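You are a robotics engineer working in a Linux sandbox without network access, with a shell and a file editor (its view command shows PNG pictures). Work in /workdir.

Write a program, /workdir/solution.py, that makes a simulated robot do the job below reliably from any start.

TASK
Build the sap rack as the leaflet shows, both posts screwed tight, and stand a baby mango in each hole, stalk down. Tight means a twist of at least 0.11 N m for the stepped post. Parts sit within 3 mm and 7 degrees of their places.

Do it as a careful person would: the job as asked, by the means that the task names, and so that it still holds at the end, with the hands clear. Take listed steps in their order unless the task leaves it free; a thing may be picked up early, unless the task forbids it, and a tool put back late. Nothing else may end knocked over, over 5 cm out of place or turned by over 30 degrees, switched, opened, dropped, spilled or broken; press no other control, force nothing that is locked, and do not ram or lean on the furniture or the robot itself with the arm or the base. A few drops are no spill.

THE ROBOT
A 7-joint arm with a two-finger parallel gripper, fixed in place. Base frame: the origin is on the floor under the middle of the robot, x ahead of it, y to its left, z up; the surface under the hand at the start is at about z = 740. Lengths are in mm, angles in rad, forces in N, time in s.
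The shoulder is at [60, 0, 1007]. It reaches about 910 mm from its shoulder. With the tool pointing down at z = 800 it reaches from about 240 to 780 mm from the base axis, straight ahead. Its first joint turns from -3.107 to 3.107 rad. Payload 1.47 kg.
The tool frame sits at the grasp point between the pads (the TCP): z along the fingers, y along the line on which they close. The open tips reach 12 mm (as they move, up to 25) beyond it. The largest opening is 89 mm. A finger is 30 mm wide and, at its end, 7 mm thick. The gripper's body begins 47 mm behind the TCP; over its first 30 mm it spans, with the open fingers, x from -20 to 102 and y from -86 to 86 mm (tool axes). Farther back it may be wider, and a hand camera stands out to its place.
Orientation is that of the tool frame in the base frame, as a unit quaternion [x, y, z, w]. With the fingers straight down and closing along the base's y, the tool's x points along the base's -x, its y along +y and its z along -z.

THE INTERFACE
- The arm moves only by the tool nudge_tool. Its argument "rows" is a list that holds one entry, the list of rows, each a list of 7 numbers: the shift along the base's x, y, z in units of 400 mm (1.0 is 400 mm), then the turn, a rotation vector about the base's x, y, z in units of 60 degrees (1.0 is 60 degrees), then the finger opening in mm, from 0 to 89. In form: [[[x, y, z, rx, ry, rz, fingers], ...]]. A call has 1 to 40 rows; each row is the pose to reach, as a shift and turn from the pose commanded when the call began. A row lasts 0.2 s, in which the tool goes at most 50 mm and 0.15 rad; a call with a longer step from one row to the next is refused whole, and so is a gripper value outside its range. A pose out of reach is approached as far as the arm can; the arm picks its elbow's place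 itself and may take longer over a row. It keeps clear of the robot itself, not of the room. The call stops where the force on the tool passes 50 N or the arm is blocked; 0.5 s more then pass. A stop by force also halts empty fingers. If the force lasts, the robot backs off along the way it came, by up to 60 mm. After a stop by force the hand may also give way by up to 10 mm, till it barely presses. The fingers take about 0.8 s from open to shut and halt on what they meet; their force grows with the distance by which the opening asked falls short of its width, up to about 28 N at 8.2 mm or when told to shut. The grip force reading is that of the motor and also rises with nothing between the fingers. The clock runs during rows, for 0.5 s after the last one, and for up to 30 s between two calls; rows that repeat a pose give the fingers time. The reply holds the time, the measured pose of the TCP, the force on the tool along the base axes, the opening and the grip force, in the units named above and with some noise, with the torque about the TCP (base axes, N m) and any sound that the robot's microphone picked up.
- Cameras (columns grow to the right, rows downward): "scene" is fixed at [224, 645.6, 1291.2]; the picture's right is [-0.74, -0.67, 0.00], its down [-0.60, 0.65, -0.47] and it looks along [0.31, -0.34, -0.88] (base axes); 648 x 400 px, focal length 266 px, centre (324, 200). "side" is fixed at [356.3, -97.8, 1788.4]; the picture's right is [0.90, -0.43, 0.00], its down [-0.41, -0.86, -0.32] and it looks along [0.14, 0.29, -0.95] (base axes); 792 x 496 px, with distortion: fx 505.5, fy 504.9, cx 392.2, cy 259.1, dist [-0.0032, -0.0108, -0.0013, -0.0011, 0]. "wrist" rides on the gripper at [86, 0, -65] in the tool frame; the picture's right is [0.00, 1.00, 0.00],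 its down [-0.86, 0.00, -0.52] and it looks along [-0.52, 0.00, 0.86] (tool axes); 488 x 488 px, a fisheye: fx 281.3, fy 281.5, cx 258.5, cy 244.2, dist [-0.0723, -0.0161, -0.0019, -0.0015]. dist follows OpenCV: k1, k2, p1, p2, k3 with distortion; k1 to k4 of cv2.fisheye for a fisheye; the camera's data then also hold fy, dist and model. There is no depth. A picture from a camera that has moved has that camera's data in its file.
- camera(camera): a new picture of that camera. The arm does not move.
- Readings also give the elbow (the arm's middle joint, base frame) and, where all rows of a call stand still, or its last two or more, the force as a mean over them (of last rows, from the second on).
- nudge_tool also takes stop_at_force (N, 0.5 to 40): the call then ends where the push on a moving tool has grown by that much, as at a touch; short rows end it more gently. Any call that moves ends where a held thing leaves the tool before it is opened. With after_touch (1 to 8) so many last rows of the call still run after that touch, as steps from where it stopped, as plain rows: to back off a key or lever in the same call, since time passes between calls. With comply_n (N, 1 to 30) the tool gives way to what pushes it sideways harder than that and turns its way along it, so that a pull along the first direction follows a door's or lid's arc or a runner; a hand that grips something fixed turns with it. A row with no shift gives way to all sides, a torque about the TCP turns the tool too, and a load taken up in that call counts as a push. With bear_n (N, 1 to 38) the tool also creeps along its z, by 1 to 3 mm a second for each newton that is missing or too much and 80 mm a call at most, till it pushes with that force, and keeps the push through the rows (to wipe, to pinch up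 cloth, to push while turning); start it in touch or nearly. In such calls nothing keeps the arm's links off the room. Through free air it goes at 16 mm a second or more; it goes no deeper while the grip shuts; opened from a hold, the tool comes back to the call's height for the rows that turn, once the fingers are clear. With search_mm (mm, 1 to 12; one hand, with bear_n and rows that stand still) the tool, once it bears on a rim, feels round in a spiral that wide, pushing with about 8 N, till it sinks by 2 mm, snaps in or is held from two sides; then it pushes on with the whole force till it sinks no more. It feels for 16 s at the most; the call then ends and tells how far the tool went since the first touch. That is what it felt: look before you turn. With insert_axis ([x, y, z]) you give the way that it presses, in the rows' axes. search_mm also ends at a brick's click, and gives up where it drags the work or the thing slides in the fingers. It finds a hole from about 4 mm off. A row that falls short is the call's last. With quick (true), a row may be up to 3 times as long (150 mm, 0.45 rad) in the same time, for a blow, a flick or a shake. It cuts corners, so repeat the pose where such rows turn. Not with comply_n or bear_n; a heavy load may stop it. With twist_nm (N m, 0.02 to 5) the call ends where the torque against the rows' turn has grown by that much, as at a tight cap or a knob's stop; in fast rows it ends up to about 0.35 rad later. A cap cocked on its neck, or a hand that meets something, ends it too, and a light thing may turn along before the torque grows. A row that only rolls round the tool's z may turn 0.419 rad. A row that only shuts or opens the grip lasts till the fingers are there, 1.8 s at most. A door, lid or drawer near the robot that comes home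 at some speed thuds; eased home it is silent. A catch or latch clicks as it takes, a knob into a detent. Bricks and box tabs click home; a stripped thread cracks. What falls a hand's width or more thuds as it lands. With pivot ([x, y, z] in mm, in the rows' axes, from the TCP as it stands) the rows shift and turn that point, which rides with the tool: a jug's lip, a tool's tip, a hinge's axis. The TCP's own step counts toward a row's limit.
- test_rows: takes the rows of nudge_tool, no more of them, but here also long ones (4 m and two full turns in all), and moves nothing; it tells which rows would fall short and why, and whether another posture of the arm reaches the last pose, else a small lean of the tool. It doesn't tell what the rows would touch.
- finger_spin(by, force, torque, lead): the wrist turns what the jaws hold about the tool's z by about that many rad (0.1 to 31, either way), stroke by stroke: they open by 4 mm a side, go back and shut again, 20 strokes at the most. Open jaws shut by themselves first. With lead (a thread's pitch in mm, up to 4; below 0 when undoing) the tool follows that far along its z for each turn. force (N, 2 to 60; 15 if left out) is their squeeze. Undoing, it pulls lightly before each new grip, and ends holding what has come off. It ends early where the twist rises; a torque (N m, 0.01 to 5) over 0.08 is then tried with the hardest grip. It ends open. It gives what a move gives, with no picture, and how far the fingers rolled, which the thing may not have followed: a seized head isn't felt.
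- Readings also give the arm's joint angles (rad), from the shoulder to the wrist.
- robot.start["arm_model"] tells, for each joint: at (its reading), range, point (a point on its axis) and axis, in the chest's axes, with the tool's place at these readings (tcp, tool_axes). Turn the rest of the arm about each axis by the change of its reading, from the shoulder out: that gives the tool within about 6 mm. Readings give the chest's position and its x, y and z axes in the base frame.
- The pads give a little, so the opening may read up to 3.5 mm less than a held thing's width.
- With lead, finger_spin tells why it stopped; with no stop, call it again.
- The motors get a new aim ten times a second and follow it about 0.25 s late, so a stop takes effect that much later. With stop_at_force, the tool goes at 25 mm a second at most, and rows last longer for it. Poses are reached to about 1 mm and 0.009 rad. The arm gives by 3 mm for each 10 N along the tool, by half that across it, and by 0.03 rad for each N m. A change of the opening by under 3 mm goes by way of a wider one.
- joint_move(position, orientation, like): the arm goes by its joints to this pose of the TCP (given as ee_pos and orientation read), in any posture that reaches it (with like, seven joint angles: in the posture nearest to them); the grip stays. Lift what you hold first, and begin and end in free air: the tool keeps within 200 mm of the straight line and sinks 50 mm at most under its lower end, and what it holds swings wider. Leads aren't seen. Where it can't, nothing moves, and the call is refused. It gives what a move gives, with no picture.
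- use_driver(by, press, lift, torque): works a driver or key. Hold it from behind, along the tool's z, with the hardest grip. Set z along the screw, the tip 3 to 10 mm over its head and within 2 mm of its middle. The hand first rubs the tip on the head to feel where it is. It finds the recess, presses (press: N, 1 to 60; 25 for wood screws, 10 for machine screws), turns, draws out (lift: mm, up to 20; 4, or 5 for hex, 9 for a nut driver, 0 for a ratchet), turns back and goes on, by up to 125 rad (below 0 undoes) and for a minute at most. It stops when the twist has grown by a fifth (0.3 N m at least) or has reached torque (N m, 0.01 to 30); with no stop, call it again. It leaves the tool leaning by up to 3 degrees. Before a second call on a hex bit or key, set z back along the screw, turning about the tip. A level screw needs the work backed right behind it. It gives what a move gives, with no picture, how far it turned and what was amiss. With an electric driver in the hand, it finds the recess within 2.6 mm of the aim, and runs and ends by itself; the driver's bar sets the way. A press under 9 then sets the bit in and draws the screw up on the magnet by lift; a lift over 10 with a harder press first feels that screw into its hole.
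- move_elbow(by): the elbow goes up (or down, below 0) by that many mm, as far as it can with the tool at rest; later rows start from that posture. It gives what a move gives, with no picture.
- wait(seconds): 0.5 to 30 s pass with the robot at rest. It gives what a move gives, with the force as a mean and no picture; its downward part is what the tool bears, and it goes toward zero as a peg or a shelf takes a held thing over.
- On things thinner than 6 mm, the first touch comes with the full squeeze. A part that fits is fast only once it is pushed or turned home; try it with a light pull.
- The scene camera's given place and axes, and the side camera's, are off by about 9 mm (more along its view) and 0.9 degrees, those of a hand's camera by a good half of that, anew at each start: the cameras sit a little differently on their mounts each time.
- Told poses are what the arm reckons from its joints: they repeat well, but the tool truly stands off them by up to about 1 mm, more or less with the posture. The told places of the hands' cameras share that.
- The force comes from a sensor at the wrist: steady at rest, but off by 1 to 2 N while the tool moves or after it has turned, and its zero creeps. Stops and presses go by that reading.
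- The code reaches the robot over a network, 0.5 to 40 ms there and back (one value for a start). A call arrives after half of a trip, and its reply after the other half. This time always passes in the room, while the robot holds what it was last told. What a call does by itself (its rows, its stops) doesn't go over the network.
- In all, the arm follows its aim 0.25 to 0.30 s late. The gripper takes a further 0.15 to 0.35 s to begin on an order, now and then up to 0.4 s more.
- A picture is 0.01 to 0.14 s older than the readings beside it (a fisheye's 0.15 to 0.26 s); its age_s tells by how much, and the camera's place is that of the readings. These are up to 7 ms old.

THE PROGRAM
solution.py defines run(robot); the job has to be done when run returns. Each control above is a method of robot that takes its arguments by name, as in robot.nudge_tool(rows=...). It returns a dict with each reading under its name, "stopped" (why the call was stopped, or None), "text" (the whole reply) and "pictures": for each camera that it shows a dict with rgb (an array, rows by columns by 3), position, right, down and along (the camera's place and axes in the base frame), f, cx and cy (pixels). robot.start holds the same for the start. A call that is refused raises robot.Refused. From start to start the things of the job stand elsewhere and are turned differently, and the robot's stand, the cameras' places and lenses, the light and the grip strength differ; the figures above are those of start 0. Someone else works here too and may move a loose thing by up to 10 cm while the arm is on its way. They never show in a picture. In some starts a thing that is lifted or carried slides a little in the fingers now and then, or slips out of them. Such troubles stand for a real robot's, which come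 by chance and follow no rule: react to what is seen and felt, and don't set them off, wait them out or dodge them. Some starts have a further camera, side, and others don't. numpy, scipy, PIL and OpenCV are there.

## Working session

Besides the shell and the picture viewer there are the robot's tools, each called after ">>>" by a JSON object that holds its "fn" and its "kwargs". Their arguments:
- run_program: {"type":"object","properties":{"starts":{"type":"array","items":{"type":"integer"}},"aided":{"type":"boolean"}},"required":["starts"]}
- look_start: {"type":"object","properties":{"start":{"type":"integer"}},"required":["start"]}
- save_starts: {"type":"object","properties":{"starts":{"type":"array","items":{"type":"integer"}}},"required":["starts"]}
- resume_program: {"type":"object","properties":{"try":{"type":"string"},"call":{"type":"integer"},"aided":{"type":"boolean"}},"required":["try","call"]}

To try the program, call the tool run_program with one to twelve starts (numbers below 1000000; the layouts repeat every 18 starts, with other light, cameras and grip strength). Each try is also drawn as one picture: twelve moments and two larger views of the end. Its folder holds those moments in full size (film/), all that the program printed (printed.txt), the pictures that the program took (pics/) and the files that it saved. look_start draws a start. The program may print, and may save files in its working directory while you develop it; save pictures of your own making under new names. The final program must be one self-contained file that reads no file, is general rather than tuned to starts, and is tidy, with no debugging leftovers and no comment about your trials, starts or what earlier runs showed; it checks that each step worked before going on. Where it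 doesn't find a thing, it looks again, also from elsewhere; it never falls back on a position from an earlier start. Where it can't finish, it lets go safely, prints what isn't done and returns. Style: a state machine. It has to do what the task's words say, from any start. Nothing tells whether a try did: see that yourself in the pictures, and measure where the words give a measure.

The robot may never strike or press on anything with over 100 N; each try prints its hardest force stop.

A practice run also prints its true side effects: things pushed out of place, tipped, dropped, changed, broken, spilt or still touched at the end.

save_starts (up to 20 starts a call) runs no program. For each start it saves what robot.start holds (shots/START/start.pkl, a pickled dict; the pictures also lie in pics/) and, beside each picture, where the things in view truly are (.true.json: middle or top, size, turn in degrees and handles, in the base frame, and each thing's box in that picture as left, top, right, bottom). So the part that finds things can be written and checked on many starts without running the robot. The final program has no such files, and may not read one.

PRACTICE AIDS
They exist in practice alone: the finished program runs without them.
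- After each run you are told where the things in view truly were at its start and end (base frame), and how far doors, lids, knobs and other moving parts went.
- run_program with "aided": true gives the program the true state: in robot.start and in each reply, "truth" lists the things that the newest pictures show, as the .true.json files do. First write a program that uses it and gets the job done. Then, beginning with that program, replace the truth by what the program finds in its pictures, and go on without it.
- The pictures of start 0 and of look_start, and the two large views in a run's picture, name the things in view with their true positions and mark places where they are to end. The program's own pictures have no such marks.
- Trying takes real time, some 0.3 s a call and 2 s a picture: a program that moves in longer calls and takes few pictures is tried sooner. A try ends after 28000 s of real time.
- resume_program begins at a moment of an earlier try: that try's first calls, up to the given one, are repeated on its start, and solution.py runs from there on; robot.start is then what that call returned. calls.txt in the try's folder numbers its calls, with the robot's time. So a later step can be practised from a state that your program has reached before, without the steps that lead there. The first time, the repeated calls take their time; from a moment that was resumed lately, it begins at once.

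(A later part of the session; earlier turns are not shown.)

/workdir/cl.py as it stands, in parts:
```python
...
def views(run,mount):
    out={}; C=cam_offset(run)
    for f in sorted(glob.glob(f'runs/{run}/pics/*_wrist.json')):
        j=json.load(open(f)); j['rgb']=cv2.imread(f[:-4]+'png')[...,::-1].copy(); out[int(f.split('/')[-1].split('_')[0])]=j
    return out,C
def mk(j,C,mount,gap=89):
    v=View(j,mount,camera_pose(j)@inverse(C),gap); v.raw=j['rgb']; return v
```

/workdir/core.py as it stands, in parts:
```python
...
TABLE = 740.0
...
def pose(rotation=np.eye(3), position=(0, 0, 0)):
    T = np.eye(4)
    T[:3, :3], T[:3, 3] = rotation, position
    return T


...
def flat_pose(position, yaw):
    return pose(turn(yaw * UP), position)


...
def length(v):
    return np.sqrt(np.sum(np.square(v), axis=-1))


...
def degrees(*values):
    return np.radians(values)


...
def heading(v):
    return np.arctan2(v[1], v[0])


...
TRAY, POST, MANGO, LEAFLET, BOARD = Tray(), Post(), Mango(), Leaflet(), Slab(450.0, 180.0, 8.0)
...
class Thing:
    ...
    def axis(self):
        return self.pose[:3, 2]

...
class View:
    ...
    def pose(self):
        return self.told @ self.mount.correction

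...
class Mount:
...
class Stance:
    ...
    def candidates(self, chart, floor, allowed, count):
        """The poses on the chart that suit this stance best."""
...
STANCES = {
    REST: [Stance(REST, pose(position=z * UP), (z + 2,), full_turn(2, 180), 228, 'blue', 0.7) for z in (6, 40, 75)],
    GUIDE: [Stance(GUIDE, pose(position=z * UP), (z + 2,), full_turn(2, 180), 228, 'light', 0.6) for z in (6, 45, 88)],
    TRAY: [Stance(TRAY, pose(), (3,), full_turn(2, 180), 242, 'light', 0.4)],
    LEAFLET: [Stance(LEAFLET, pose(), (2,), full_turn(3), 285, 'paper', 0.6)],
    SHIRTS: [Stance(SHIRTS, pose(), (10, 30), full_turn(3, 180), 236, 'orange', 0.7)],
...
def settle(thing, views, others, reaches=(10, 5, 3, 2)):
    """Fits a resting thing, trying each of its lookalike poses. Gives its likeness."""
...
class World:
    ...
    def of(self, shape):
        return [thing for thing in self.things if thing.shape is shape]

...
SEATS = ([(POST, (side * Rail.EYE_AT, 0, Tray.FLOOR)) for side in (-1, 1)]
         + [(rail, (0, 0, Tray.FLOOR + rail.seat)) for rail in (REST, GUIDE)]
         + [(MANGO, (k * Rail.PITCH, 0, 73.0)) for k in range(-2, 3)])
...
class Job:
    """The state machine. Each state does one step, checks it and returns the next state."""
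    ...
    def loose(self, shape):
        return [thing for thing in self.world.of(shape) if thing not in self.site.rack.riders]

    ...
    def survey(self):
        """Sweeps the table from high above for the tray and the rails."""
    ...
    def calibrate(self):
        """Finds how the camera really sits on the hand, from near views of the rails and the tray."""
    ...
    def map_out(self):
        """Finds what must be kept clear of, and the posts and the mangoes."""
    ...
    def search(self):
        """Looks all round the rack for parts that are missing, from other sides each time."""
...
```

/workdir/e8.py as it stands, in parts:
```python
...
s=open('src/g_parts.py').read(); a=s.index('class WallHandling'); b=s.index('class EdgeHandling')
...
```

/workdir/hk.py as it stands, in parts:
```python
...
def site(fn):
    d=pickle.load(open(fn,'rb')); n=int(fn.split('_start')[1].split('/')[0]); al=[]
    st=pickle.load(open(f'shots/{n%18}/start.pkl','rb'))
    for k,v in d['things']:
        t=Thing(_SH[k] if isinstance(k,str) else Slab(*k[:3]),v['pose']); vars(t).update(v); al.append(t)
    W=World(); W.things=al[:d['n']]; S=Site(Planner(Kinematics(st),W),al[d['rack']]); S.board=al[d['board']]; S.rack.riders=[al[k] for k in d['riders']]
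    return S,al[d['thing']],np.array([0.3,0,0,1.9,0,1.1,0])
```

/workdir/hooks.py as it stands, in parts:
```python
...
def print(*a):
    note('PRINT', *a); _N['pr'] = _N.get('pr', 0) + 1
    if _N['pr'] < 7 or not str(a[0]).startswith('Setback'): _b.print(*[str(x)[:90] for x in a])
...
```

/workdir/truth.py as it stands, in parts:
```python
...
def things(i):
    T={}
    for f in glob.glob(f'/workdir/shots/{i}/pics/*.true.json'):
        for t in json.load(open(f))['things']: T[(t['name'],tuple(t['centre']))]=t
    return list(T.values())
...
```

View /workdir/runs/041_start419099/film.png

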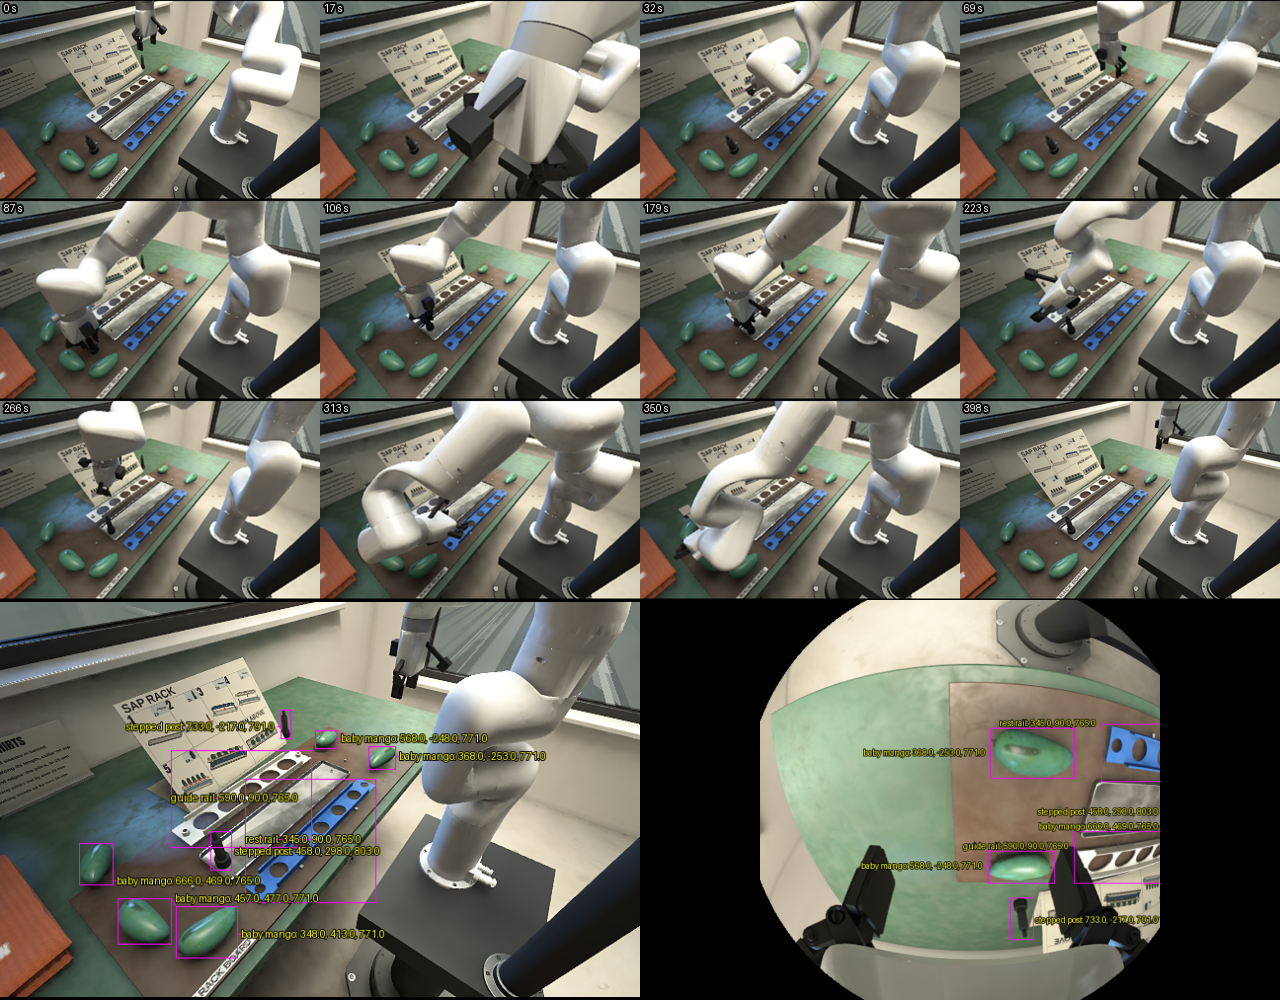

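```bash
cd /workdir; cp core.py good_041.py; ls runs/041_start419099 runs/041_start419099/pics | head -150 | tr '\n' ' '; cat src/d_find.py; cat cl.py t58.py
```

```text
runs/041_start419099: calls.txt film film.png pics printed.txt solution.py  runs/041_start419099/pics: 000_scene.json 000_scene.png 000_side.json 000_side.png 000_wrist.json 000_wrist.png 005_wrist.json 005_wrist.png 008_wrist.json 008_wrist.png 012_wrist.json 012_wrist.png 015_wrist.json 015_wrist.png 019_wrist.json 019_wrist.png 023_wrist.json 023_wrist.png 028_wrist.json 028_wrist.png 033_wrist.json 033_wrist.png 036_wrist.json 036_wrist.png 040_wrist.json 040_wrist.png 045_wrist.json 045_wrist.png 049_wrist.json 049_wrist.png 054_wrist.json 054_wrist.png 057_wrist.json 057_wrist.png 065_wrist.json 065_wrist.png 068_wrist.json 068_wrist.png 092_wrist.json 092_wrist.png 096_wrist.json 096_wrist.png 101_wrist.json 101_wrist.png 104_wrist.json 104_wrist.png 110_wrist.json 110_wrist.png 113_wrist.json 113_wrist.png 116_wrist.json 116_wrist.png 120_wrist.json 120_wrist.png 123_wrist.json 123_wrist.png 126_wrist.json 126_wrist.png 132_wrist.json 132_wrist.png 135_wrist.json 135_wrist.png 141_wrist.json 141_wrist.png 144_wrist.json 144_wrist.png 147_wrist.json 147_wrist.png 150_wrist.json 150_wrist.png 154_wrist.json 154_wrist.png 157_wrist.json 157_wrist.png 160_wrist.json 160_wrist.png 163_wrist.json 163_wrist.png 167_wrist.json 167_wrist.png 170_wrist.json 170_wrist.png 173_wrist.json 173_wrist.png 176_wrist.json 176_wrist.png 180_wrist.json 180_wrist.png 183_wrist.json 183_wrist.png 186_wrist.json 186_wrist.png 189_wrist.json 189_wrist.png 192_wrist.json 192_wrist.png 196_wrist.json 196_wrist.png 199_wrist.json 199_wrist.png 202_wrist.json 202_wrist.png 205_wrist.json 205_wrist.png 209_wrist.json 209_wrist.png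 212_wrist.json 212_wrist.png 215_wrist.json 215_wrist.png 220_wrist.json 220_wrist.png 224_wrist.json 224_wrist.png 229_wrist.json 229_wrist.png 232_wrist.json 232_wrist.png 235_wrist.json 235_wrist.png 239_wrist.json 239_wrist.png 242_wrist.json 242_wrist.png 245_wrist.json 245_wrist.png 

# ---------------------------------------------------------------- finding things

class Chart:
    """A square patch seen from above at any height, merged from several pictures."""

    def __init__(self, views, centre, half, step):
        ticks = np.arange(-half, half + 1, step)
        self.views, self.step, self.levels = views, step, {}
        self.xy = np.stack(np.meshgrid(ticks + centre[0], ticks + centre[1]), -1)

    def blur(self, image, mm):
        return cv2.GaussianBlur(image, (0, 0), mm / self.step)

    def under(self, things):
        """The part of the chart that these things cover."""
        covered = np.zeros(self.xy.shape[:2], np.uint8)
        for thing in things:
            cells = (place(thing.pose, thing.shape.skin)[:, :2] - self.xy[0, 0]) / self.step
            cv2.fillConvexPoly(covered, cv2.convexHull(cells.astype(np.int32)), 1)
        return covered > 0

    def on(self, thing):
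        """The chart's x and y in a thing's frame."""
        return np.moveaxis((self.xy - thing.at[:2]) @ thing.pose[:2, :2], -1, 0)

    def level(self, z, cue):
        """Three layers: the edges' doubled direction (two of them), and where the cue stands out."""
        if (z, cue) not in self.levels:
            points = np.dstack([self.xy, np.full(self.xy.shape[:2], z)])
            total, weights = 0, 1e-3
            for view in self.views:
                uv = view.project(points)
                seen = cv2.erode((sample(view.open, uv) > 0.99).astype(np.float32), np.ones((5, 5)))
                colours = self.blur(sample(view.cue('colour'), uv), 2)
                dx, dy = (cv2.Sobel(colours, -1, *d) / (8 * self.step) for d in ((1, 0), (0, 1)))
                xx, yy, xy = ((a * b).sum(-1) for a, b in ((dx, dx), (dy, dy), (dx, dy)))
                edges = np.dstack([xx - yy, 2 * xy]) / (xx + yy + 0.012 ** 2)[..., None]
                value = sample(view.cue(cue), uv)
                sight = view.pose[:3, 3] - points
                weight = seen * np.maximum(sight[..., 2], 0) ** 2 * 300 ** 2 / length(sight) ** 4
                usual = np.median(value[weight >= 0.1 * weight.max()])
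                around = np.maximum(self.blur(value * seen, 35) / (self.blur(seen, 35) + 1e-6), usual)
                contrast = np.tanh(np.maximum(value - around, 0) / 0.4)
                total, weights = total + np.dstack([edges, contrast]) * weight[..., None], weights + weight
            self.levels[z, cue] = (total / weights[..., None]).astype(np.float32)
        return self.levels[z, cue]


@dataclass
class Stance:
    """A way in which a shape rests on a level surface, and how to spot it there."""
    shape: Shape
    rest: np.ndarray
    levels: tuple
    turns: np.ndarray
    size: float
    cue: str
    cue_share: float

    def templates(self, step):
        """For each level, a picture of the shape's edge directions and of its inside less its surround."""
        count = int((self.size + 25) / step)
        ticks = np.arange(-count, count + 1) * step
        xy = np.stack(np.meshgrid(ticks, ticks), -1)
        points, normals = self.shape.outline(local(self.rest, [1, 1, 1500]))
        points, normals = place(self.rest, points), unit((normals @ self.rest[:3, :3].T)[:, :2])
        for z in self.levels:
            near = np.abs(points[:, 2] - z) < 16
            edges = np.zeros(xy.shape, np.float32)
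            for p, n in zip(np.round(points[near, :2] / step).astype(int) + count, normals[near]):
                edges[p[1], p[0]] += np.array([n[0] ** 2 - n[1] ** 2, 2 * n[0] * n[1]]) / near.sum()
            depth = self.shape.distance(local(self.rest, np.dstack([xy, np.full(xy.shape[:2], z)])))
            inside, around = depth < 0, (depth > 3) & (depth < 18)
            region = inside / max(inside.sum(), 1) - around / max(around.sum(), 1)
            yield z, np.dstack([cv2.GaussianBlur(edges, (0, 0), 0.8) * (1 - self.cue_share), region * self.cue_share]).astype(np.float32)

    def candidates(self, chart, floor, allowed, count):
        """The poses on the chart that suit this stance best."""
        best, best_yaw = np.full(chart.xy.shape[:2], -9.0), np.zeros(chart.xy.shape[:2])
        layers = [(cv2.split(chart.level(floor + z, self.cue)), template) for z, template in self.templates(chart.step)]
        for yaw in self.turns:
            score = 0
            for maps, template in layers:
                middle = (len(template) - 1) / 2
                a, b, region = cv2.split(cv2.warpAffine(template, cv2.getRotationMatrix2D((middle, middle), -np.degrees(yaw), 1), template.shape[:2]))
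                c, s = np.cos(2 * yaw), np.sin(2 * yaw)
                for image, kernel in zip(maps, (c * a - s * b, s * a + c * b, region)):
                    score = score + cv2.filter2D(image, -1, kernel, borderType=cv2.BORDER_CONSTANT) / len(layers)
            for side in (-1, 1):        # what goes on beyond its ends is a long edge, and not the thing
                onward = np.array([[1, 0, np.cos(yaw)], [0, 1, np.sin(yaw)]]) * [1, 1, side * 1.6 * self.size / chart.step]
                score = score - 0.5 * cv2.warpAffine(np.maximum(score, 0), onward, score.shape[::-1])
            best_yaw[score > best] = yaw
            best = np.maximum(best, score)
        best[~allowed] = -9
        found = []
        while len(found) < count and best.max() > 0.08:
            peak = np.unravel_index(np.argmax(best), best.shape)
            found.append((best[peak], Thing(self.shape, flat_pose([*chart.xy[peak], floor], best_yaw[peak]) @ self.rest)))
            best[length(chart.xy - chart.xy[peak]) < 35] = -9
        return found


def lying(slope, height):
    """The pose of a long thing on its side, z along x and sloping down by `slope`, y up."""
    return axes_pose([0, 1, 0], [np.cos(slope), 0, -np.sin(slope)], (0, 0, height))


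STANCES = {
    REST: [Stance(REST, pose(position=z * UP), (z + 2,), full_turn(2, 180), 228, 'blue', 0.7) for z in (6, 40, 75)],
    GUIDE: [Stance(GUIDE, pose(position=z * UP), (z + 2,), full_turn(2, 180), 228, 'light', 0.6) for z in (6, 45, 88)],
    TRAY: [Stance(TRAY, pose(), (3,), full_turn(2, 180), 242, 'light', 0.4)],
    LEAFLET: [Stance(LEAFLET, pose(), (2,), full_turn(3), 285, 'paper', 0.6)],
    SHIRTS: [Stance(SHIRTS, pose(), (10, 30), full_turn(3, 180), 236, 'orange', 0.7)],
    MANGO: [Stance(MANGO, lying(0.105, z), (z,), full_turn(12), 56, 'green', 0.5) for z in (23.5, 110)],
    POST: [Stance(POST, lying(0.103, 14.1) @ pose(position=(0, 0, -40)), (13,), full_turn(12), 64, 'dark', 0.7),
           Stance(POST, pose(), (12, 45, 70), full_turn(1, 1), 16, 'dark', 1.0)],
}


def likeness(thing, views, others):
    """How well the pictures bear out a thing at its pose, from 0 to 1. Too little outline in sight counts against it."""
    on_edges, in_sight = edge_support(thing, views, others)
    return on_edges / max(in_sight, 25)


def belied(thing, view, others):
    """Whether a picture shows that a thing is not at its pose. Too little outline in sight counts for it."""
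    on_edges, in_sight = edge_support(thing, [view], others)
    return in_sight - on_edges > 0.6 * max(in_sight, 55)


def is_green(thing, view):
    colours, seen = view.plan(view.rgb, place(thing.pose, 0.6 * thing.shape.skin))
    red, green, blue = np.log(np.median(colours[seen], 0) + 0.035) if seen.any() else np.zeros(3)
    return green > red + 0.08 and green > blue - 0.15


def best_views(thing, views, others, count):
    """The pictures that show most of a thing, largest."""
    def worth(view):
        points = place(thing.pose, visible_outline(thing, view, others)[0])
        return np.sum(1 / length(points - view.pose[:3, 3]))
    ranked = sorted(((worth(view), k) for k, view in enumerate(views)), reverse=True)
    return [views[k] for value, k in ranked[:count] if value > 0.2 * ranked[0][0]]


def resting_prior(thing):
    """Leaves a thing free to slide and turn on its surface, and a little to rock."""
    if thing.shape is MANGO and thing.stands:
        return held_near(thing.pose, 1.5, 0.15, 0.4, 2, Mango.SEAT_POINT)
    if thing.shape is POST and thing.stands:
        return held_near(thing.pose, 25, 0.01, 0.001, 2)
    rock = {MANGO: 0.15, POST: 0.02, REST: 0.15, GUIDE: 0.05}.get(thing.shape, 0.002)
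    return thing.pose, np.diag(1 / np.array([25, 25, {TRAY: 1, SHIRTS: 0.1}.get(thing.shape, 5), rock, rock, 0.4]))


def misfit(thing, views, others):
    """The outline's mean distance from the pictures' edges in mm, with missing edges counted as far."""
    errors = [np.where(m.strength > 0.06, np.minimum(np.abs(m.offset) / length(m.slope), 2), 2) for m in matches_of(thing, views, others)]
    return np.concatenate(errors).mean() if errors else 2.0


def lookalikes(thing):
    """A thing's pose, and the others in which it looks much the same from afar."""
    ways = [thing.pose]
    if thing.shape in RAILS:
        ways = [thing.pose @ pose(turn([roll, 0, 0]), (holes * Rail.PITCH, 0, 2)) @ pose(position=-2 * UP)
                for holes in (0, -1, 1) for roll in full_turn(45)]
    if thing.shape is MANGO:
        ways += [thing.pose @ HALF_TURN]
    if thing.shape in (MANGO, POST) and abs(thing.axis[2]) < 0.5:
        across = turn(np.pi * unit(UP - thing.axis * thing.axis[2]))
        ways += [pose(across @ T[:3, :3], thing.middle - across @ T[:3, :3] @ thing.shape.middle) for T in ways]
    if thing.shape is POST and not thing.stands:        # its shadow is as dark as it is
        ways = [shifted(T, aside * np.cross(UP, thing.axis)) for T in ways for aside in (-8, 0, 8)]
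    return ways


def settle(thing, views, others, reaches=(10, 5, 3, 2)):
    """Fits a resting thing, trying each of its lookalike poses. Gives its likeness."""
    views, axis, fitted = best_views(thing, views, others, 3), thing.axis, []
    reaches = reaches[1:] if thing.shape is POST and not thing.stands else reaches
    for way in lookalikes(thing):
        thing.pose = way
        fit([thing], views, [resting_prior(thing)], reaches, others)
        doubt = 0.2 * (thing.shape in RAILS and thing.axis @ axis < 0)      # from some sides a rail looks alike either way up
        fitted.append((misfit(thing, views, others) + doubt, thing.pose))
        if thing.shape in RAILS and fitted[-1][0] < 0.5:
            break
    thing.pose = min(fitted, key=lambda pair: pair[0])[1]
    resting = -7 < place(thing.pose, thing.shape.skin)[:, 2].min() - TABLE < 125
    coloured = thing.shape is not MANGO or bool(views) and is_green(thing, views[0])
    thing.likeness = likeness(thing, views, others) * resting * coloured
    return thing.likeness


def seated_mango(seat, spin, lean=(0, 0, 0)):
    """The pose of a mango in a seat, turned by `spin` and leaning by a rotation vector."""
    return seat @ pose(turn(lean) @ turn(spin * UP) @ turn([0, 0.04, 0]), Mango.SEAT_POINT[2] * UP) @ pose(position=-Mango.SEAT_POINT)


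def spin_in(seat, thing):
    return heading(thing.pose[:3, 0] @ seat[:3, :3])


def settle_in_seat(mango, seat, views, others):
    """Fits a mango that stands in a hole, trying the ways it may lean. Gives its likeness."""
    spin, fitted = spin_in(seat, mango), []
    leans = [(0, 0, 0), (0.16, 0, 0), (-0.16, 0, 0), (0, 0.16, 0), (0, -0.16, 0)]
    for turned, lean in itertools.product((0, np.pi / 2, -np.pi / 2, np.pi), leans):
        mango.pose = seated_mango(seat, spin + turned, lean)
        fit([mango], views, [resting_prior(mango)], (8, 4, 2), others)
        fitted.append((misfit(mango, views, others), mango.pose))
        if lean == leans[-1] and min(error for error, _ in fitted) < 0.6:
            break
    mango.pose = min(fitted, key=lambda pair: pair[0])[1]
    mango.likeness = likeness(mango, views, others)
    return mango.likeness


def fit_in_hand(shape, hold, view, gap, others):
    """The part between the pads as the picture shows it, or None if the fingers hide it. It may have slid or swung."""
    shape, fitted = shape.gripped(hold[:3, 1], gap), []
    if len(visible_outline(Thing(shape, view.tool @ inverse(hold)), view, others)[0]) < 20:
        return None
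    weights = np.diag(1 / np.array([1.5, 1, 1.5, 0.02, 0.04, 0.02])) @ np.kron(np.eye(2), view.tool[:3, :3].T)
    for slide, swing in [(0, 0), (0, 0.25), (0, -0.25), (12, 0), (0, 0.55), (0, -0.55)]:
        thing = Thing(shape, shifted(view.tool @ pose(turn([0, swing, 0])) @ inverse(hold), -slide * UP))
        for reaches in ((14, 7), (4, 3)):
            fit([thing], [view], [(thing.pose, weights)], reaches, others)
        thing.likeness = likeness(thing, [view], others)
        fitted.append(thing)
        if thing.likeness > 0.75:
            break
    return max(fitted, key=lambda thing: thing.likeness + 0.12 * (thing is fitted[0]))


def discover(shape, chart, allowed, others, count, least):
    """Up to `count` new things of a shape on the chart's allowed part, the likeliest first."""
    suspects, floor = [], TABLE + (0 if shape in (LEAFLET, SHIRTS) else 6)
    for stance in STANCES[shape]:
        for score, thing in stance.candidates(chart, floor, allowed, count + (1 if shape in RAILS else 7)):
            if settle(thing, chart.views, others) > least:
                suspects.append((thing.likeness + 0.5 * score, thing))
    found = []
    for _, thing in sorted(suspects, key=lambda pair: -pair[0]):
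        core = place(thing.pose, (thing.shape.skin + thing.shape.middle) / 2)
        if not any(np.mean(other.distance(core) < 0) > 0.15 for other in found + [o for o in others if o.shape is not BOARD]):
            found.append(thing)
    return found[:count]
"""replay helpers for clean runs (pics/ only)"""
from rp import *
import json, glob
st=pickle.load(open('shots/0/start.pkl','rb'))
def cam_offset(run):
    return inverse(tool_pose(st))@camera_pose(st['pictures']['wrist'])
def views(run,mount):
    out={}; C=cam_offset(run)
    for f in sorted(glob.glob(f'runs/{run}/pics/*_wrist.json')):
        j=json.load(open(f)); j['rgb']=cv2.imread(f[:-4]+'png')[...,::-1].copy(); out[int(f.split('/')[-1].split('_')[0])]=j
    return out,C
def mk(j,C,mount,gap=89):
    v=View(j,mount,camera_pose(j)@inverse(C),gap); v.raw=j['rgb']; return v
from cl import *
run='039_start711301'; mount=Mount(pose(),True); P,C=views(run,mount)
rack=Thing(TRAY,flat_pose((439,352.5,747),np.radians(-45.1)))
for sh,at in SEATS[:4]: rack.riders.append(Thing(sh,rack.pose@pose(position=at)))
target=np.array([546.3,244.9,835])
near=[n for n,j in P.items() if n>440 and angle_between(target-np.array(j['position']),j['along'])<0.2 and length(target-np.array(j['position']))<330]
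print(near)
V=[mk(P[n],C,mount) for n in P if 238<n<250 or n>575]
others=[rack]+rack.riders+[Thing(MANGO,seated_mango(rack.pose@pose(position=at),0)) for sh,at in SEATS[4:]]
fit([rack],V,[held_near(rack.pose,1,0.001,0.002,0.5)],(8,5,3,2),others,mount=mount); print(mount.correction[:3,3],rack.at)
m=others[-1]; seat=rack.pose@pose(position=SEATS[-1][1])
W=[mk(P[n],C,mount) for n in near[-2:]]
for spin in full_turn(45):
    best=[]
    for lean in [(0, 0, 0), (0.16, 0, 0), (-0.16, 0, 0), (0, 0.16, 0), (0, -0.16, 0)]:
        m.pose=seated_mango(seat,spin,lean); fit([m],W,[resting_prior(m)],(8,4,2),others)
        best.append((misfit(m,W,others),m.pose))
    e,m.pose=min(best,key=lambda p:p[0]); print(round(np.degrees(spin)),round(e,3),round(np.degrees(spin_in(seat,m))),m.at-seat[:3,3],np.degrees(angle_between(m.axis,UP)).round(1),round(likeness(m,W,others),2))
show([cv2.resize(w.raw,None,fx=1.5,fy=1.5) for w in W],2)
ms=others[-5:]
N=[n for n in P if n>=495]
for m_,(sh,at) in zip(ms,SEATS[4:]):
    settle_in_seat(m_,rack.pose@pose(position=at),[mk(P[n],C,mount) for n in (522,525,529,532,536,540,544,547)],others)
for a,b in zip(N[::2],N[1::2]):
    W=[mk(P[n],C,mount) for n in (a,b)]; s=''
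    fit([rack],W,[held_near(rack.pose,1,0.001,0.002,0.3)],(3,2),others)
    for m_,(sh,at) in zip(ms,SEATS[4:]):
        seat=rack.pose@pose(position=at)
        if edge_support(m_,W,others)[1]>20:
            fit([m_],W,[resting_prior(m_)],(8,4,2),others); s+=f' {(m_.at-seat[:3,3])[:2]} {likeness(m_,W,others):.1f}|'
        else: s+='      -      |'
    print(a,b,rack.at[:2],s)
```

```bash
cd /workdir && cat rp.py; cat runs/041_start419099/calls.txt | head -48 | cut -c1-150; cat src/c_vision.py
```

```text
"""replay helpers for pNNN.pkl files"""
import pickle, sys
from core import *
np.set_printoptions(precision=1, suppress=True, linewidth=200)
NAMES={s.name:s for s in (REST,GUIDE,TRAY,POST,MANGO,LEAFLET)}
def load(run,n):
    d=pickle.load(open(f'runs/{run}/p{n:03d}.pkl','rb'))
    c=dict(d['cam']); c['rgb']=cv2.imdecode(c['rgb'],1)
    d['view']=View(c,Mount(d['mount'],True),d['tool'],d['gap']); d['rgb']=c['rgb']
    d['world']=[Thing(NAMES[a],p) for a,p in d['things'] if a in NAMES]
    d['cur']=Thing(NAMES[d['thing'][0]],d['thing'][1]) if d['thing'] else None
    return d
def draw(d,things=None,z=2,others=(),crop=None,edges=False):
    im=cv2.resize(d['rgb'],None,fx=z,fy=z,interpolation=cv2.INTER_CUBIC); v=d['view']
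    for t in (d['world'] if things is None else things):
        o=visible_outline(t,v,others)
        if len(o[0]):
            for u in v.project(place(t.pose,o[0])): cv2.circle(im,tuple(int(x) for x in np.round((u+.5)*z-.5)),1,(255,0,0),-1)
    if crop is not None:
        c=((v.project(crop[0])+.5)*z).astype(int); r=crop[1]
        im=cv2.copyMakeBorder(im,r,r,r,r,cv2.BORDER_CONSTANT); c=np.clip(c,0,488*z); im=im[c[1]:c[1]+2*r,c[0]:c[0]+2*r]
    return im
def show(ims,cols=2,name='a'):
    while len(ims)%cols: ims.append(np.zeros_like(ims[0]))
    cv2.imwrite(f'v/{name}.png',np.vstack([np.hstack(ims[i:i+cols]) for i in range(0,len(ims),cols)])[...,::-1])
def truth_of(d,name,near):
    T=[t for t in d['truth'] if t['name']==name]
    return min(T,key=lambda t:length(np.array(t['centre'])-near))
def edges(d,t,z=2,reach=7,others=(),crop=None):
    im=cv2.resize(np.clip(255*(d['rgb']/255.)**0.7*(0.7+0.3*d['view'].open[...,None]),0,255).astype(np.uint8),None,fx=z,fy=z,interpolation=cv2.INTER_CUBIC); v=d['view']
    o=visible_outline(t,v,others)
    if len(o[0])>3:
        m=match_edges(t,v,o,reach); uv=v.project(m.points); n=unit(v.project(m.points+0.1*o[1]@t.pose[:3,:3].T)-uv)
        for u,k,off,s in zip(uv,n,m.offset,m.strength):
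            f=lambda p:tuple(int(x) for x in np.round((p+.5)*z-.5))
            cv2.circle(im,f(u),1,(255,0,0),-1)
            if s>0.06: cv2.circle(im,f(u+k*off),1,(0,255,255),-1)
    if crop is not None:
        c=((v.project(crop[0])+.5)*z).astype(int); r=crop[1]
        im=cv2.copyMakeBorder(im,r,r,r,r,cv2.BORDER_CONSTANT); c=np.clip(c,0,488*z); im=im[c[1]:c[1]+2*r,c[0]:c[0]+2*r]
    return im
def inhand_pics(run):
    import glob
    out=[]
    for f in sorted(glob.glob(f'runs/{run}/p*.pkl')):
        d=pickle.load(open(f,'rb'))
        if d['hold'] is not None: out.append((int(f[-7:-4]),d['thing'][0]))
    return out
1 1.6 s nudge_tool
2 5.5 s joint_move
3 6.5 s wait
4 6.5 s camera
5 7.8 s joint_move
6 8.8 s wait
7 8.8 s camera
8 11.0 s joint_move
9 12.0 s wait
10 12.0 s camera
11 13.4 s joint_move
12 14.4 s wait
13 14.4 s camera
14 16.7 s joint_move
15 17.7 s wait
16 17.7 s camera
17 26.9 s joint_move
18 27.9 s wait
19 27.9 s camera
20 30.6 s joint_move
21 32.5 s joint_move
22 33.5 s wait
23 33.5 s camera
24 35.5 s joint_move
25 37.4 s joint_move
26 38.4 s wait
27 38.4 s camera
28 40.5 s joint_move
29 41.5 s wait
30 41.5 s camera
31 43.6 s joint_move
32 44.6 s wait
33 44.6 s camera
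34 68.6 s nudge_tool
35 71.1 s joint_move
36 72.1 s wait
37 72.1 s camera
38 75.2 s joint_move
39 76.2 s wait
40 76.2 s camera
41 78.5 s nudge_tool
42 79.3 s joint_move
43 80.3 s wait
44 80.3 s camera
45 82.4 s nudge_tool
46 83.4 s wait
47 83.4 s camera
48 86.8 s nudge_tool


# ---------------------------------------------------------------- pictures

CUES = {'light': (0.33, 0.33, 0.33), 'dark': (-0.1, -0.9, 0.1), 'blue': (-1, 0, 1), 'green': (-1.7, 2.4, -0.7),
        'not blue': (-0.5, 2, -1.5), 'paper': (2, -1.3, 0), 'orange': (1, -0.5, -0.5),
        'colour': ((0.27, 0.27, 0.27), (-1.6, 1.6, 0), (0, 1, -1))}


def finger_reach(gap):
    """How far the fingertips stand beyond the TCP at this opening."""
    return 25 - 13 * (max(gap - 5, 0) / 84) ** 2.2


def hand_boxes(gap):
    """The fingers, their links and the palm as (low corner, high corner) in the tool frame."""
    y, tip = gap / 2, finger_reach(gap)
    side = [((-15, y, tip - 12), (15, y + 7, tip)), ((-15, y, tip - 38), (15, y + 12, tip - 12)),
            ((-15, y - 3, tip - 52), (15, y + 21, tip - 36)), ((-9, y, tip - 90), (9, y + 43, tip - 48))]
    mirrored = [((a[0], -b[1], a[2]), (b[0], -a[1], b[2])) for a, b in side]
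    return side + mirrored + [((-24, y, -100), (24, y + 26, -47)) for y in (-52, -26, 0, 26)]


def sample(image, uv):
    uv = np.asarray(uv, np.float32)
    grid = uv.reshape(-1, uv.shape[-2], 2) if uv.ndim > 2 else uv[:, None]
    values = cv2.remap(image, grid, None, cv2.INTER_LINEAR, borderMode=cv2.BORDER_CONSTANT)
    return values.reshape(uv.shape[:-1] + image.shape[2:])


def camera_pose(picture):
    return axes_pose(picture['right'], picture['along'], picture['position'])


class View:
    """A picture by the hand's fisheye. `mount` corrects its told pose, alike for all pictures."""

    def __init__(self, picture, mount, tool, gap):
        self.told = camera_pose(picture)
        self.mount, self.tool = mount, tool
        self.focal = np.array([picture['f'], picture.get('fy', picture['f'])])
        self.centre = np.array([picture['cx'], picture['cy']])
        self.bend = picture['dist'][:4]
        self.rgb = cv2.GaussianBlur(picture['rgb'].astype(np.float32) / 255, (0, 0), 0.6)
        self.cues = {}
        self.open = np.zeros(self.rgb.shape[:2], np.float32)
        self.open[4:-4, 4:-4] = 1
        self.mask_hand(gap)

    @property
    def pose(self):
        return self.told @ self.mount.correction

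    def project(self, points):
        p = local(self.pose, points)
        radius = length(p[..., :2]) + 1e-9
        angle = np.arctan2(radius, p[..., 2])
        bent = np.where(angle < 1.3, angle * np.polyval([*self.bend[::-1], 1], angle ** 2), 3 * angle)
        return self.centre + self.focal * p[..., :2] * (bent / radius)[..., None]

    def mask_hand(self, gap):
        rows, columns = np.indices(self.open.shape)
        self.open[np.hypot(columns - self.centre[0], rows - self.centre[1]) > 0.92 * self.focal[0]] = 0
        slack = 1.5 if self.mount.known else 6.0
        for low, high in hand_boxes(gap):
            ticks = [np.linspace(a - slack, b + slack, 4) for a, b in zip(low, high)]
            uv = self.project(place(self.tool, np.array(list(itertools.product(*ticks)))))
            cv2.fillConvexPoly(self.open, cv2.convexHull(np.round(uv).astype(np.int32)), 0)

    def cue(self, name):
        """A picture in which the named quality of a thing is high."""
        if name not in self.cues:
            self.cues[name] = np.log(self.rgb + 0.035) @ np.array(CUES[name], np.float32).T
            if name == 'green':
                self.cues[name] = np.minimum(self.cues[name], self.cue('not blue') + 0.45)
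        return self.cues[name]

    def plan(self, image, points):
        """The image at these points in space, and whether each of them is in sight."""
        uv = self.project(points)
        return sample(image, uv), sample(self.open, uv) > 0.99


@dataclass
class Mount:
    correction: np.ndarray
    known: bool = False


# ---------------------------------------------------------------- fitting shapes to pictures

@dataclass
class Match:
    """Outline points, the pixels that each moves per mm, and how far off its edge was found."""
    points: np.ndarray
    slope: np.ndarray
    offset: np.ndarray
    strength: np.ndarray


def visible_outline(thing, view, others):
    eye = view.pose[:3, 3]
    points, normals = thing.shape.outline(local(thing.pose, eye))
    world = place(thing.pose, points)
    keep = sample(view.open, view.project(world)) > 0.99 if len(world) else np.zeros(0, bool)
    for other in others:
        sight = thing.middle - eye
        nearest = eye + sight * np.clip((other.middle - eye) @ sight / (sight @ sight), 0, 1)
        if other is not thing and keep.any() and length(other.middle - nearest) < other.shape.size + thing.shape.size:
            ray = unit(eye - world[keep])
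            first = np.maximum(np.sum((other.middle - world[keep]) * ray, 1) - other.shape.size, 3)
            along = np.minimum(first[:, None] + np.arange(0, 137, 3.0), length(eye - world[keep])[:, None])
            keep[keep] = other.distance(world[keep, None] + ray[:, None] * along[..., None]).min(1) > 1.0
    return points[keep], normals[keep]


def match_edges(thing, view, outline, reach):
    """Looks across the outline, `reach` pixels to each side, for the picture's edges."""
    points, normals = place(thing.pose, outline[0]), outline[1] @ thing.pose[:3, :3].T
    uv = view.project(points)
    jacobian = np.stack([view.project(points + step) - uv for step in 0.1 * np.eye(3)], -1) * 10
    tangent = np.einsum('nij,nj->ni', jacobian, unit(np.cross(normals, points - view.pose[:3, 3])))
    across = unit(np.column_stack([tangent[:, 1], -tangent[:, 0]]))
    across *= np.sign(np.einsum('ni,nij,nj->n', across, jacobian, normals))[:, None]
    ticks = np.arange(-reach - 2.5, reach + 2.6, 0.5)
    lines = uv[:, None] + ticks[:, None] * across[:, None]

    def profile(image):
        return sum(sample(image, lines + k * unit(tangent)[:, None]) for k in (-1, 0, 1)) / 3

    cue = profile(view.cue(thing.shape.cue))
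    rise = cue[:, :-4] - cue[:, 4:]
    rise = length(rise) if rise.ndim == 3 else rise
    rise = (rise * (sample(view.open, lines)[:, 2:-2] > 0.99))[:, 3:-3]
    middle = ticks[5:-5]
    appeal = np.sqrt(np.maximum(rise, 0)) * np.exp(-0.5 * (middle / (reach + 1)) ** 2)
    if thing.shape is TRAY:                     # the outermost of the rim's several edges
        appeal = (rise > 0.1) * (rise >= cv2.dilate(rise, np.ones((1, 3)))) * (middle + reach + 1)
    best = np.argmax(appeal, 1)
    rows = np.arange(len(points))[:, None]
    strength = rise[rows[:, 0], best] * (best > 0) * (best < len(middle) - 1)
    colours = profile(view.rgb)[rows, best[:, None] + np.arange(1, 10)]
    steps = np.maximum(np.einsum('nkc,nc->nk', np.diff(colours, axis=1), colours[:, -1] - colours[:, 0]), 0) ** 2
    offset = middle[best] + steps @ np.arange(-1.75, 2, 0.5) / (steps.sum(1) + 1e-12)
    return Match(points, np.einsum('ni,nij->nj', across, jacobian), offset, strength)


def held_near(start, shift, tilt, spin=None, height=None, pivot=(0, 0, 0)):
    """A prior that keeps a thing near a pose: its point `pivot` in place, and its tilt and spin about its own z axis."""
    weights = np.zeros((6, 6))
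    weights[:3] = np.hstack([np.eye(3), np.cross(np.eye(3), start[:3, :3] @ pivot).T]) / np.array([[shift], [shift], [height or shift]])
    weights[3:, 3:] = np.diag(1 / np.array([tilt, tilt, spin or tilt])) @ start[:3, :3].T
    return start, weights


def fit(things, views, priors, reaches=(8, 4, 2), others=(), mount=None):
    """Moves the things (and the camera's mount, if given) till their outlines meet the pictures' edges."""
    size = 6 * len(things) + 6
    for reach in reaches:
        pairs = [(k, piece, view, visible_outline(piece, view, others))
                 for k, thing in enumerate(things) for piece in thing.pieces for view in views]
        for _ in range(3):
            rows, offsets, weights = [np.zeros((0, size))], [[]], [[]]
            for k, piece, view, outline in pairs:
                if len(outline[0]) < 4:
                    continue
                m = match_edges(piece, view, outline, reach)
                row = np.zeros((len(m.points), size))
                row[:, 6 * k:6 * k + 6] = np.hstack([m.slope, np.cross(m.points - things[k].at, m.slope)])
                if view.mount is mount:
                    R, eye = view.pose[:3, :3], view.pose[:3, 3]
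                    row[:, -6:] = -np.hstack([m.slope @ R, np.cross(m.points - eye, m.slope) @ R])
                rows.append(row)
                offsets.append(m.offset)
                weights.append(np.clip(m.strength / 0.25, 0, 1))
            A, b, w = np.vstack(rows), np.concatenate(offsets), np.concatenate(weights)
            pulls = [(k, weight, np.r_[start[:3, 3] - things[k].at, turn_between(things[k].pose, start)])
                     for k, (start, weight) in enumerate(priors)]
            drift = np.zeros(6) if mount is None else -np.r_[mount.correction[:3, 3], turn_between(pose(), mount.correction)]
            pulls.append((len(things), np.diag([1 / 6] * 3 + [1 / 0.015] * 3), drift))
            H, g = np.zeros((size, size)), np.zeros(size)
            for k, weight, error in pulls:
                H[6 * k:6 * k + 6, 6 * k:6 * k + 6] = weight.T @ weight
                g[6 * k:6 * k + 6] = weight.T @ weight @ error
            step = np.zeros(size)
            for scale in (0.6, 0.3, 0.2, 0.2):
                robust = w / (1 + ((b - A @ step) / (0.2 + scale * reach)) ** 2) ** 2
                step = np.linalg.solve(H + A.T @ (A * robust[:, None]), g + A.T @ (robust * b))
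            for k, thing in enumerate(things):
                thing.move_to(stepped(thing.pose, step[6 * k:6 * k + 6]))
            if mount is not None:
                mount.correction = mount.correction @ stepped(pose(), step[-6:])


def matches_of(thing, views, others):
    outlines = [(piece, view, visible_outline(piece, view, others)) for piece in thing.pieces for view in views]
    return [match_edges(piece, view, outline, 4) for piece, view, outline in outlines if len(outline[0]) > 3]


def edge_support(thing, views, others):
    """How many points of a thing's outline lie on the pictures' edges, and how many are in sight."""
    shares = [np.clip(m.strength / 0.2, 0, 1) * (np.abs(m.offset) < np.maximum(1.2, 0.9 * length(m.slope)))
              for m in matches_of(thing, views, others)]
    return sum(share.sum() for share in shares), sum(map(len, shares))
```

```bash
cd /workdir && cat > t60.py <<'E'
from cl import *
import time
run='041_start419099'; mount=Mount(pose(),False); P,C=views(run,mount)
N=sorted(P)[1:]
print(N)
for n in N: print(n, np.round(P[n]['position']), np.round(P[n]['along'],2)) if n<60 else None
E
python3 t60.py; sed -n 48,216p runs/041_start419099/calls.txt | awk '{print $1,$2,$4}' | tr '\n' ';' | cut -c1-3000
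```

```text
[5, 8, 12, 15, 19, 23, 28, 33, 36, 40, 45, 49, 54, 57, 65, 68, 92, 96, 101, 104, 110, 113, 116, 120, 123, 126, 132, 135, 141, 144, 147, 150, 154, 157, 160, 163, 167, 170, 173, 176, 180, 183, 186, 189, 192, 196, 199, 202, 205, 209, 212, 215, 220, 224, 229, 232, 235, 239, 242, 245]
5 [ 315. -364. 1177.] [-0.  0. -1.]
8 [ 478. -152. 1177.] [-0.  0. -1.]
12 [ 490.  114. 1177.] [-0. -0. -1.]
15 [ 346.  340. 1177.] [-0. -0. -1.]
19 [ 100.  443. 1176.] [-0.  -0.1 -1. ]
23 [454. 237. 994.] [-0.  -0.5 -0.9]
28 [ 508.  188. 1024.] [ 0.2 -0.  -1. ]
33 [ 516.   88. 1003.] [-0.5  0.  -0.8]
36 [ 501.  -11. 1024.] [ 0.1 -0.  -1. ]
40 [445. -56. 993.] [ 0.   0.5 -0.9]
45 [442. 270. 944.] [ 0.   0.7 -0.7]
49 [513. 396. 973.] [-0.5  0.  -0.9]
54 [527. 397. 951.] [-0.5 -0.  -0.9]
57 [527. 398. 920.] [-0.5 -0.  -0.9]
48 86.8 nudge_tool;49 88.6 nudge_tool;50 90.2 nudge_tool;51 91.9 nudge_tool;52 92.9 wait;53 92.9 camera;54 94.3 joint_move;55 95.3 wait;56 95.3 camera;57 96.3 nudge_tool;58 98.9 nudge_tool;59 100.1 nudge_tool;60 101.8 nudge_tool;61 103.5 nudge_tool;62 105.7 nudge_tool;63 106.8 nudge_tool;64 108.6 nudge_tool;65 110.6 nudge_tool;66 112.2 nudge_tool;67 113.3 nudge_tool;68 178.6 finger_spin;69 198.9 finger_spin;70 200.8 nudge_tool;71 202.8 nudge_tool;72 204.3 nudge_tool;73 205.8 joint_move;74 206.8 wait;75 206.8 camera;76 208.8 joint_move;77 209.8 wait;78 209.8 camera;79 211.4 nudge_tool;80 213.3 joint_move;81 215.2 joint_move;82 216.2 wait;83 216.2 camera;84 218.0 joint_move;85 219.0 wait;86 219.0 camera;87 223.0 joint_move;88 224.4 joint_move;89 225.8 joint_move;90 226.8 wait;91 226.8 camera;92 229.4 joint_move;93 230.4 wait;94 230.4 camera;95 232.7 joint_move;96 233.7 wait;97 233.7 camera;98 236.6 joint_move;99 237.6 wait;100 237.6 camera;101 240.1 joint_move;102 241.1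 wait;103 241.1 camera;104 243.2 joint_move;105 244.2 wait;106 244.2 camera;107 251.0 nudge_tool;108 252.5 joint_move;109 254.1 joint_move;110 255.1 wait;111 255.1 camera;112 258.4 joint_move;113 259.4 wait;114 259.4 camera;115 264.2 joint_move;116 266.2 joint_move;117 267.7 joint_move;118 268.7 wait;119 268.7 camera;120 270.8 joint_move;121 271.8 wait;122 271.8 camera;123 274.6 joint_move;124 275.6 wait;125 275.6 camera;126 278.3 joint_move;127 279.3 wait;128 279.3 camera;129 282.2 joint_move;130 283.2 wait;131 283.2 camera;132 284.8 joint_move;133 285.8 wait;134 285.8 camera;135 291.5 joint_move;136 292.5 wait;137 292.5 camera;138 293.9 joint_move;139 294.9 wait;140 294.9 camera;141 296.6 joint_move;142 297.6 wait;143 297.6 camera;144 300.5 joint_move;145 301.5 wait;146 301.5 camera;147 303.2 joint_move;148 304.2 wait;149 304.2 camera;150 306.3 joint_move;151 307.3 wait;152 307.3 camera;153 313.4 joint_move;154 314.4 wait;155 314.4 camera;156 316.1 joint_move;157 317.1 wait;158 317.1 camera;159 319.2 joint_move;160 320.2 wait;161 320.2 camera;162 323.0 joint_move;163 324.0 wait;164 324.0 camera;165 327.6 joint_move;166 328.6 wait;167 328.6 camera;168 330.9 joint_move;169 331.9 wait;170 331.9 camera;171 339.4 joint_move;172 340.4 wait;173 340.4 camera;174 341.8 joint_move;175 342.8 wait;176 342.8 camera;177 345.0 joint_move;178 346.0 wait;179 346.0 camera;180 349.8 joint_move;181 350.8 wait;182 350.8 camera;183 352.6 joint_move;184 353.6 wait;185 353.6 camera;186 355.8 joint_move;187 356.8 wait;188 356.8 camera;189 362.1 nudge_tool;190 363.6 joint_move;191 365.2 joint_move;192 366.2 wait;193 366.2 camera;194 368.9 joint_move;195 369.9 wait;196 369.9 camera;197 374.4 joint_move;198 376.6 joint_move;199 378.0 joint_move;200 379.0 wait;201 379.0 camera;202 381.2 joint_move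;203 382.2 wait;204 382.2 camera;205 384.8 joint_move;206 385.8 wait;207 385.8 camera;208 388.6 joint_move;209 389.6 wait;210 389.6 camera;211 393.3 joint_move;212 394.3 wait;213 394.3 camera;214 396.5 joint_move;215 
```

```bash
cd /workdir && cat > replay.py <<'E'
"""replays the finding part of a clean run from its pictures"""
from cl import *
import core
class R:
    Refused=Exception
    def __init__(s,run): 
        s.start=st
def job(run):
    j=Job(R(run)); P,C=views(run,None); N=sorted(P)[1:]; j.N=N; j.k=0
    def nxt(gap=89):
        v=mk(P[N[j.k]],C,j.arm.mount,gap); v.n=N[j.k]; j.k+=1; j.arm.pose=v.tool; return v
    j.nxt=nxt
    j.look_from=lambda tools:[nxt() for t in tools]
    j.look_at=lambda ts,size:[nxt() for t in ts]
    j.arm.shift=lambda *a,**k:None
    j.arm.fingers=lambda *a,**k:None
    return j
def tell(j):
    for t in j.world.things: print('  ',t.shape.name,t.middle,np.round(t.axis[2],2),round(np.degrees(heading(t.pose[:3,0]))),round(t.likeness,2))
E
cat > t60.py <<'E'
from replay import *
j=job('041_start419099')
print(j.survey()); print(j.calibrate())
_d=core.discover
def disc(shape,chart,allowed,others,count,least):
    if shape is POST:
        k=np.unravel_index(np.argmin(length(chart.xy-[733,-217])),allowed.shape); print('allowed',allowed[k])
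        for stance in STANCES[shape]:
            for score,thing in stance.candidates(chart,TABLE+6,allowed,count+7):
                a=thing.middle; l=settle(thing,chart.views,others)
                if l>0.45 or length(a[:2]-[733,-217])<70: print('    cand',thing.stands,round(score,2),a,thing.middle,round(l,2))
    return _d(shape,chart,allowed,others,count,least)
core.discover=disc
print(j.map_out()); tell(j)
pickle.dump([(t.shape.name,t.pose) for t in j.world.things],open('/tmp/w.pkl','wb'))
p=min(j.world.of(POST),key=lambda t:length(t.at-[442,398,750])); p.pose=j.site.rack.pose@pose(position=SEATS[0][1]) if 0 else flat_pose((458,298,752),0); j.site.rack.riders.append(p)
for t in j.loose(POST): j.world.things.remove(t)
j.k=j.N.index(110)
j.search(); tell(j)
E
python3 t60.py
```

```text
<bound method Job.calibrate of <core.Job object at 0x7f8ab55070e0>>
<bound method Job.map_out of <core.Job object at 0x7f8ab55070e0>>
allowed True
    cand False 0.49 [650.3 439.3 760.1] [657.7 441.9 759. ] 0.48
    cand False 0.45 [ 740.3 -217.7  760.1] [ 737.1 -225.   760.1] 0.0
    cand False 0.39 [626.3 562.3 760.1] [629.2 573.4 759.9] 0.62
    cand False 0.38 [683.3 562.3 760.1] [689.  561.5 766.5] 0.58
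    cand False 0.38 [569.3 559.3 760.1] [566.4 562.4 767.7] 0.56
    cand False 0.36 [719.3 562.3 760.1] [729.9 565.9 765.8] 0.62
    cand False 0.35 [755.3 565.3 760.1] [773.5 566.1 765.7] 0.6
    cand True 0.61 [ 731.3 -217.7  786. ] [ 731.3 -217.7  786. ] 0.0
    cand True 0.47 [440.3 394.3 786. ] [441.  395.9 786.8] 0.87
    cand True 0.22 [ 704.3 -193.7  786. ] [ 704.3 -193.7  786. ] 0.0
<bound method Job.choose of <core.Job object at 0x7f8ab55070e0>>
   slab [ 60.1   0.1 740. ] 1.0 0 0.0
   slab [ 224.   645.6 1261.2] 1.0 0 0.0
   slab [ 356.3  -97.8 1758.4] 1.0 0 0.0
   drip tray [458.3  88.3 747. ] 1.0 -90 0.92
   rest rail [343.1  88.7 755.8] 1.0 90 0.0
   guide rail [588.1  88.3 754.9] 1.0 90 0.0
   slab [458.3  88.3 740. ] 1.0 -90 0.0
   slab [1058.3   87.   740. ] 1.0 -90 0.0
   slab [764.9  79.5 740. ] 1.0 -92 0.0
   slab [696.8 721.2 740. ] 1.0 88 0.67
   baby mango [ 565.3 -247.9  768.6] -0.1 5 0.88
   baby mango [ 365.2 -252.7  770.9] -0.11 168 0.86
   baby mango [346.4 411.3 769.5] -0.05 -8 0.9
   baby mango [455.9 474.8 769.2] -0.14 -87 0.88
   baby mango [663.7 464.4 768.3] 0.28 87 0.79
   stepped post [441.  395.9 786.8] 1.0 0 0.87
   stepped post [729.9 565.9 765.8] 0.11 -77 0.62
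allowed True
    cand False 0.47 [ 737.3 -211.7  760.1] [ 737.3 -219.6  760.1] 0.0
    cand False 0.36 [500.3 772.3 760.1] [495.6 768.6 771.2] 0.56
    cand True 0.49 [ 728.3 -217.7  786. ] [ 728.3 -217.7  786. ] 0.0
    cand True 0.42 [446.3 310.3 786. ] [455.2 299.4 785.8] 1.0
   slab [ 60.1   0.1 740. ] 1.0 0 0.0
   slab [ 224.   645.6 1261.2] 1.0 0 0.0
   slab [ 356.3  -97.8 1758.4] 1.0 0 0.0
   drip tray [458.3  88.3 747. ] 1.0 -90 0.92
   rest rail [343.1  88.7 755.8] 1.0 90 0.0
   guide rail [588.1  88.3 754.9] 1.0 90 0.0
   slab [458.3  88.3 740. ] 1.0 -90 0.0
   slab [1058.3   87.   740. ] 1.0 -90 0.0
   slab [764.9  79.5 740. ] 1.0 -92 0.0
   slab [696.8 721.2 740. ] 1.0 88 0.67
   baby mango [ 565.3 -247.9  768.6] -0.1 5 0.88
   baby mango [ 365.2 -252.7  770.9] -0.11 168 0.86
   baby mango [346.4 411.3 769.5] -0.05 -8 0.9
   baby mango [455.9 474.8 769.2] -0.14 -87 0.88
   baby mango [663.7 464.4 768.3] 0.28 87 0.79
   stepped post [458. 298. 792.] 1.0 0 0.87
   stepped post [495.6 768.6 771.2] -0.09 -4 0.56
```

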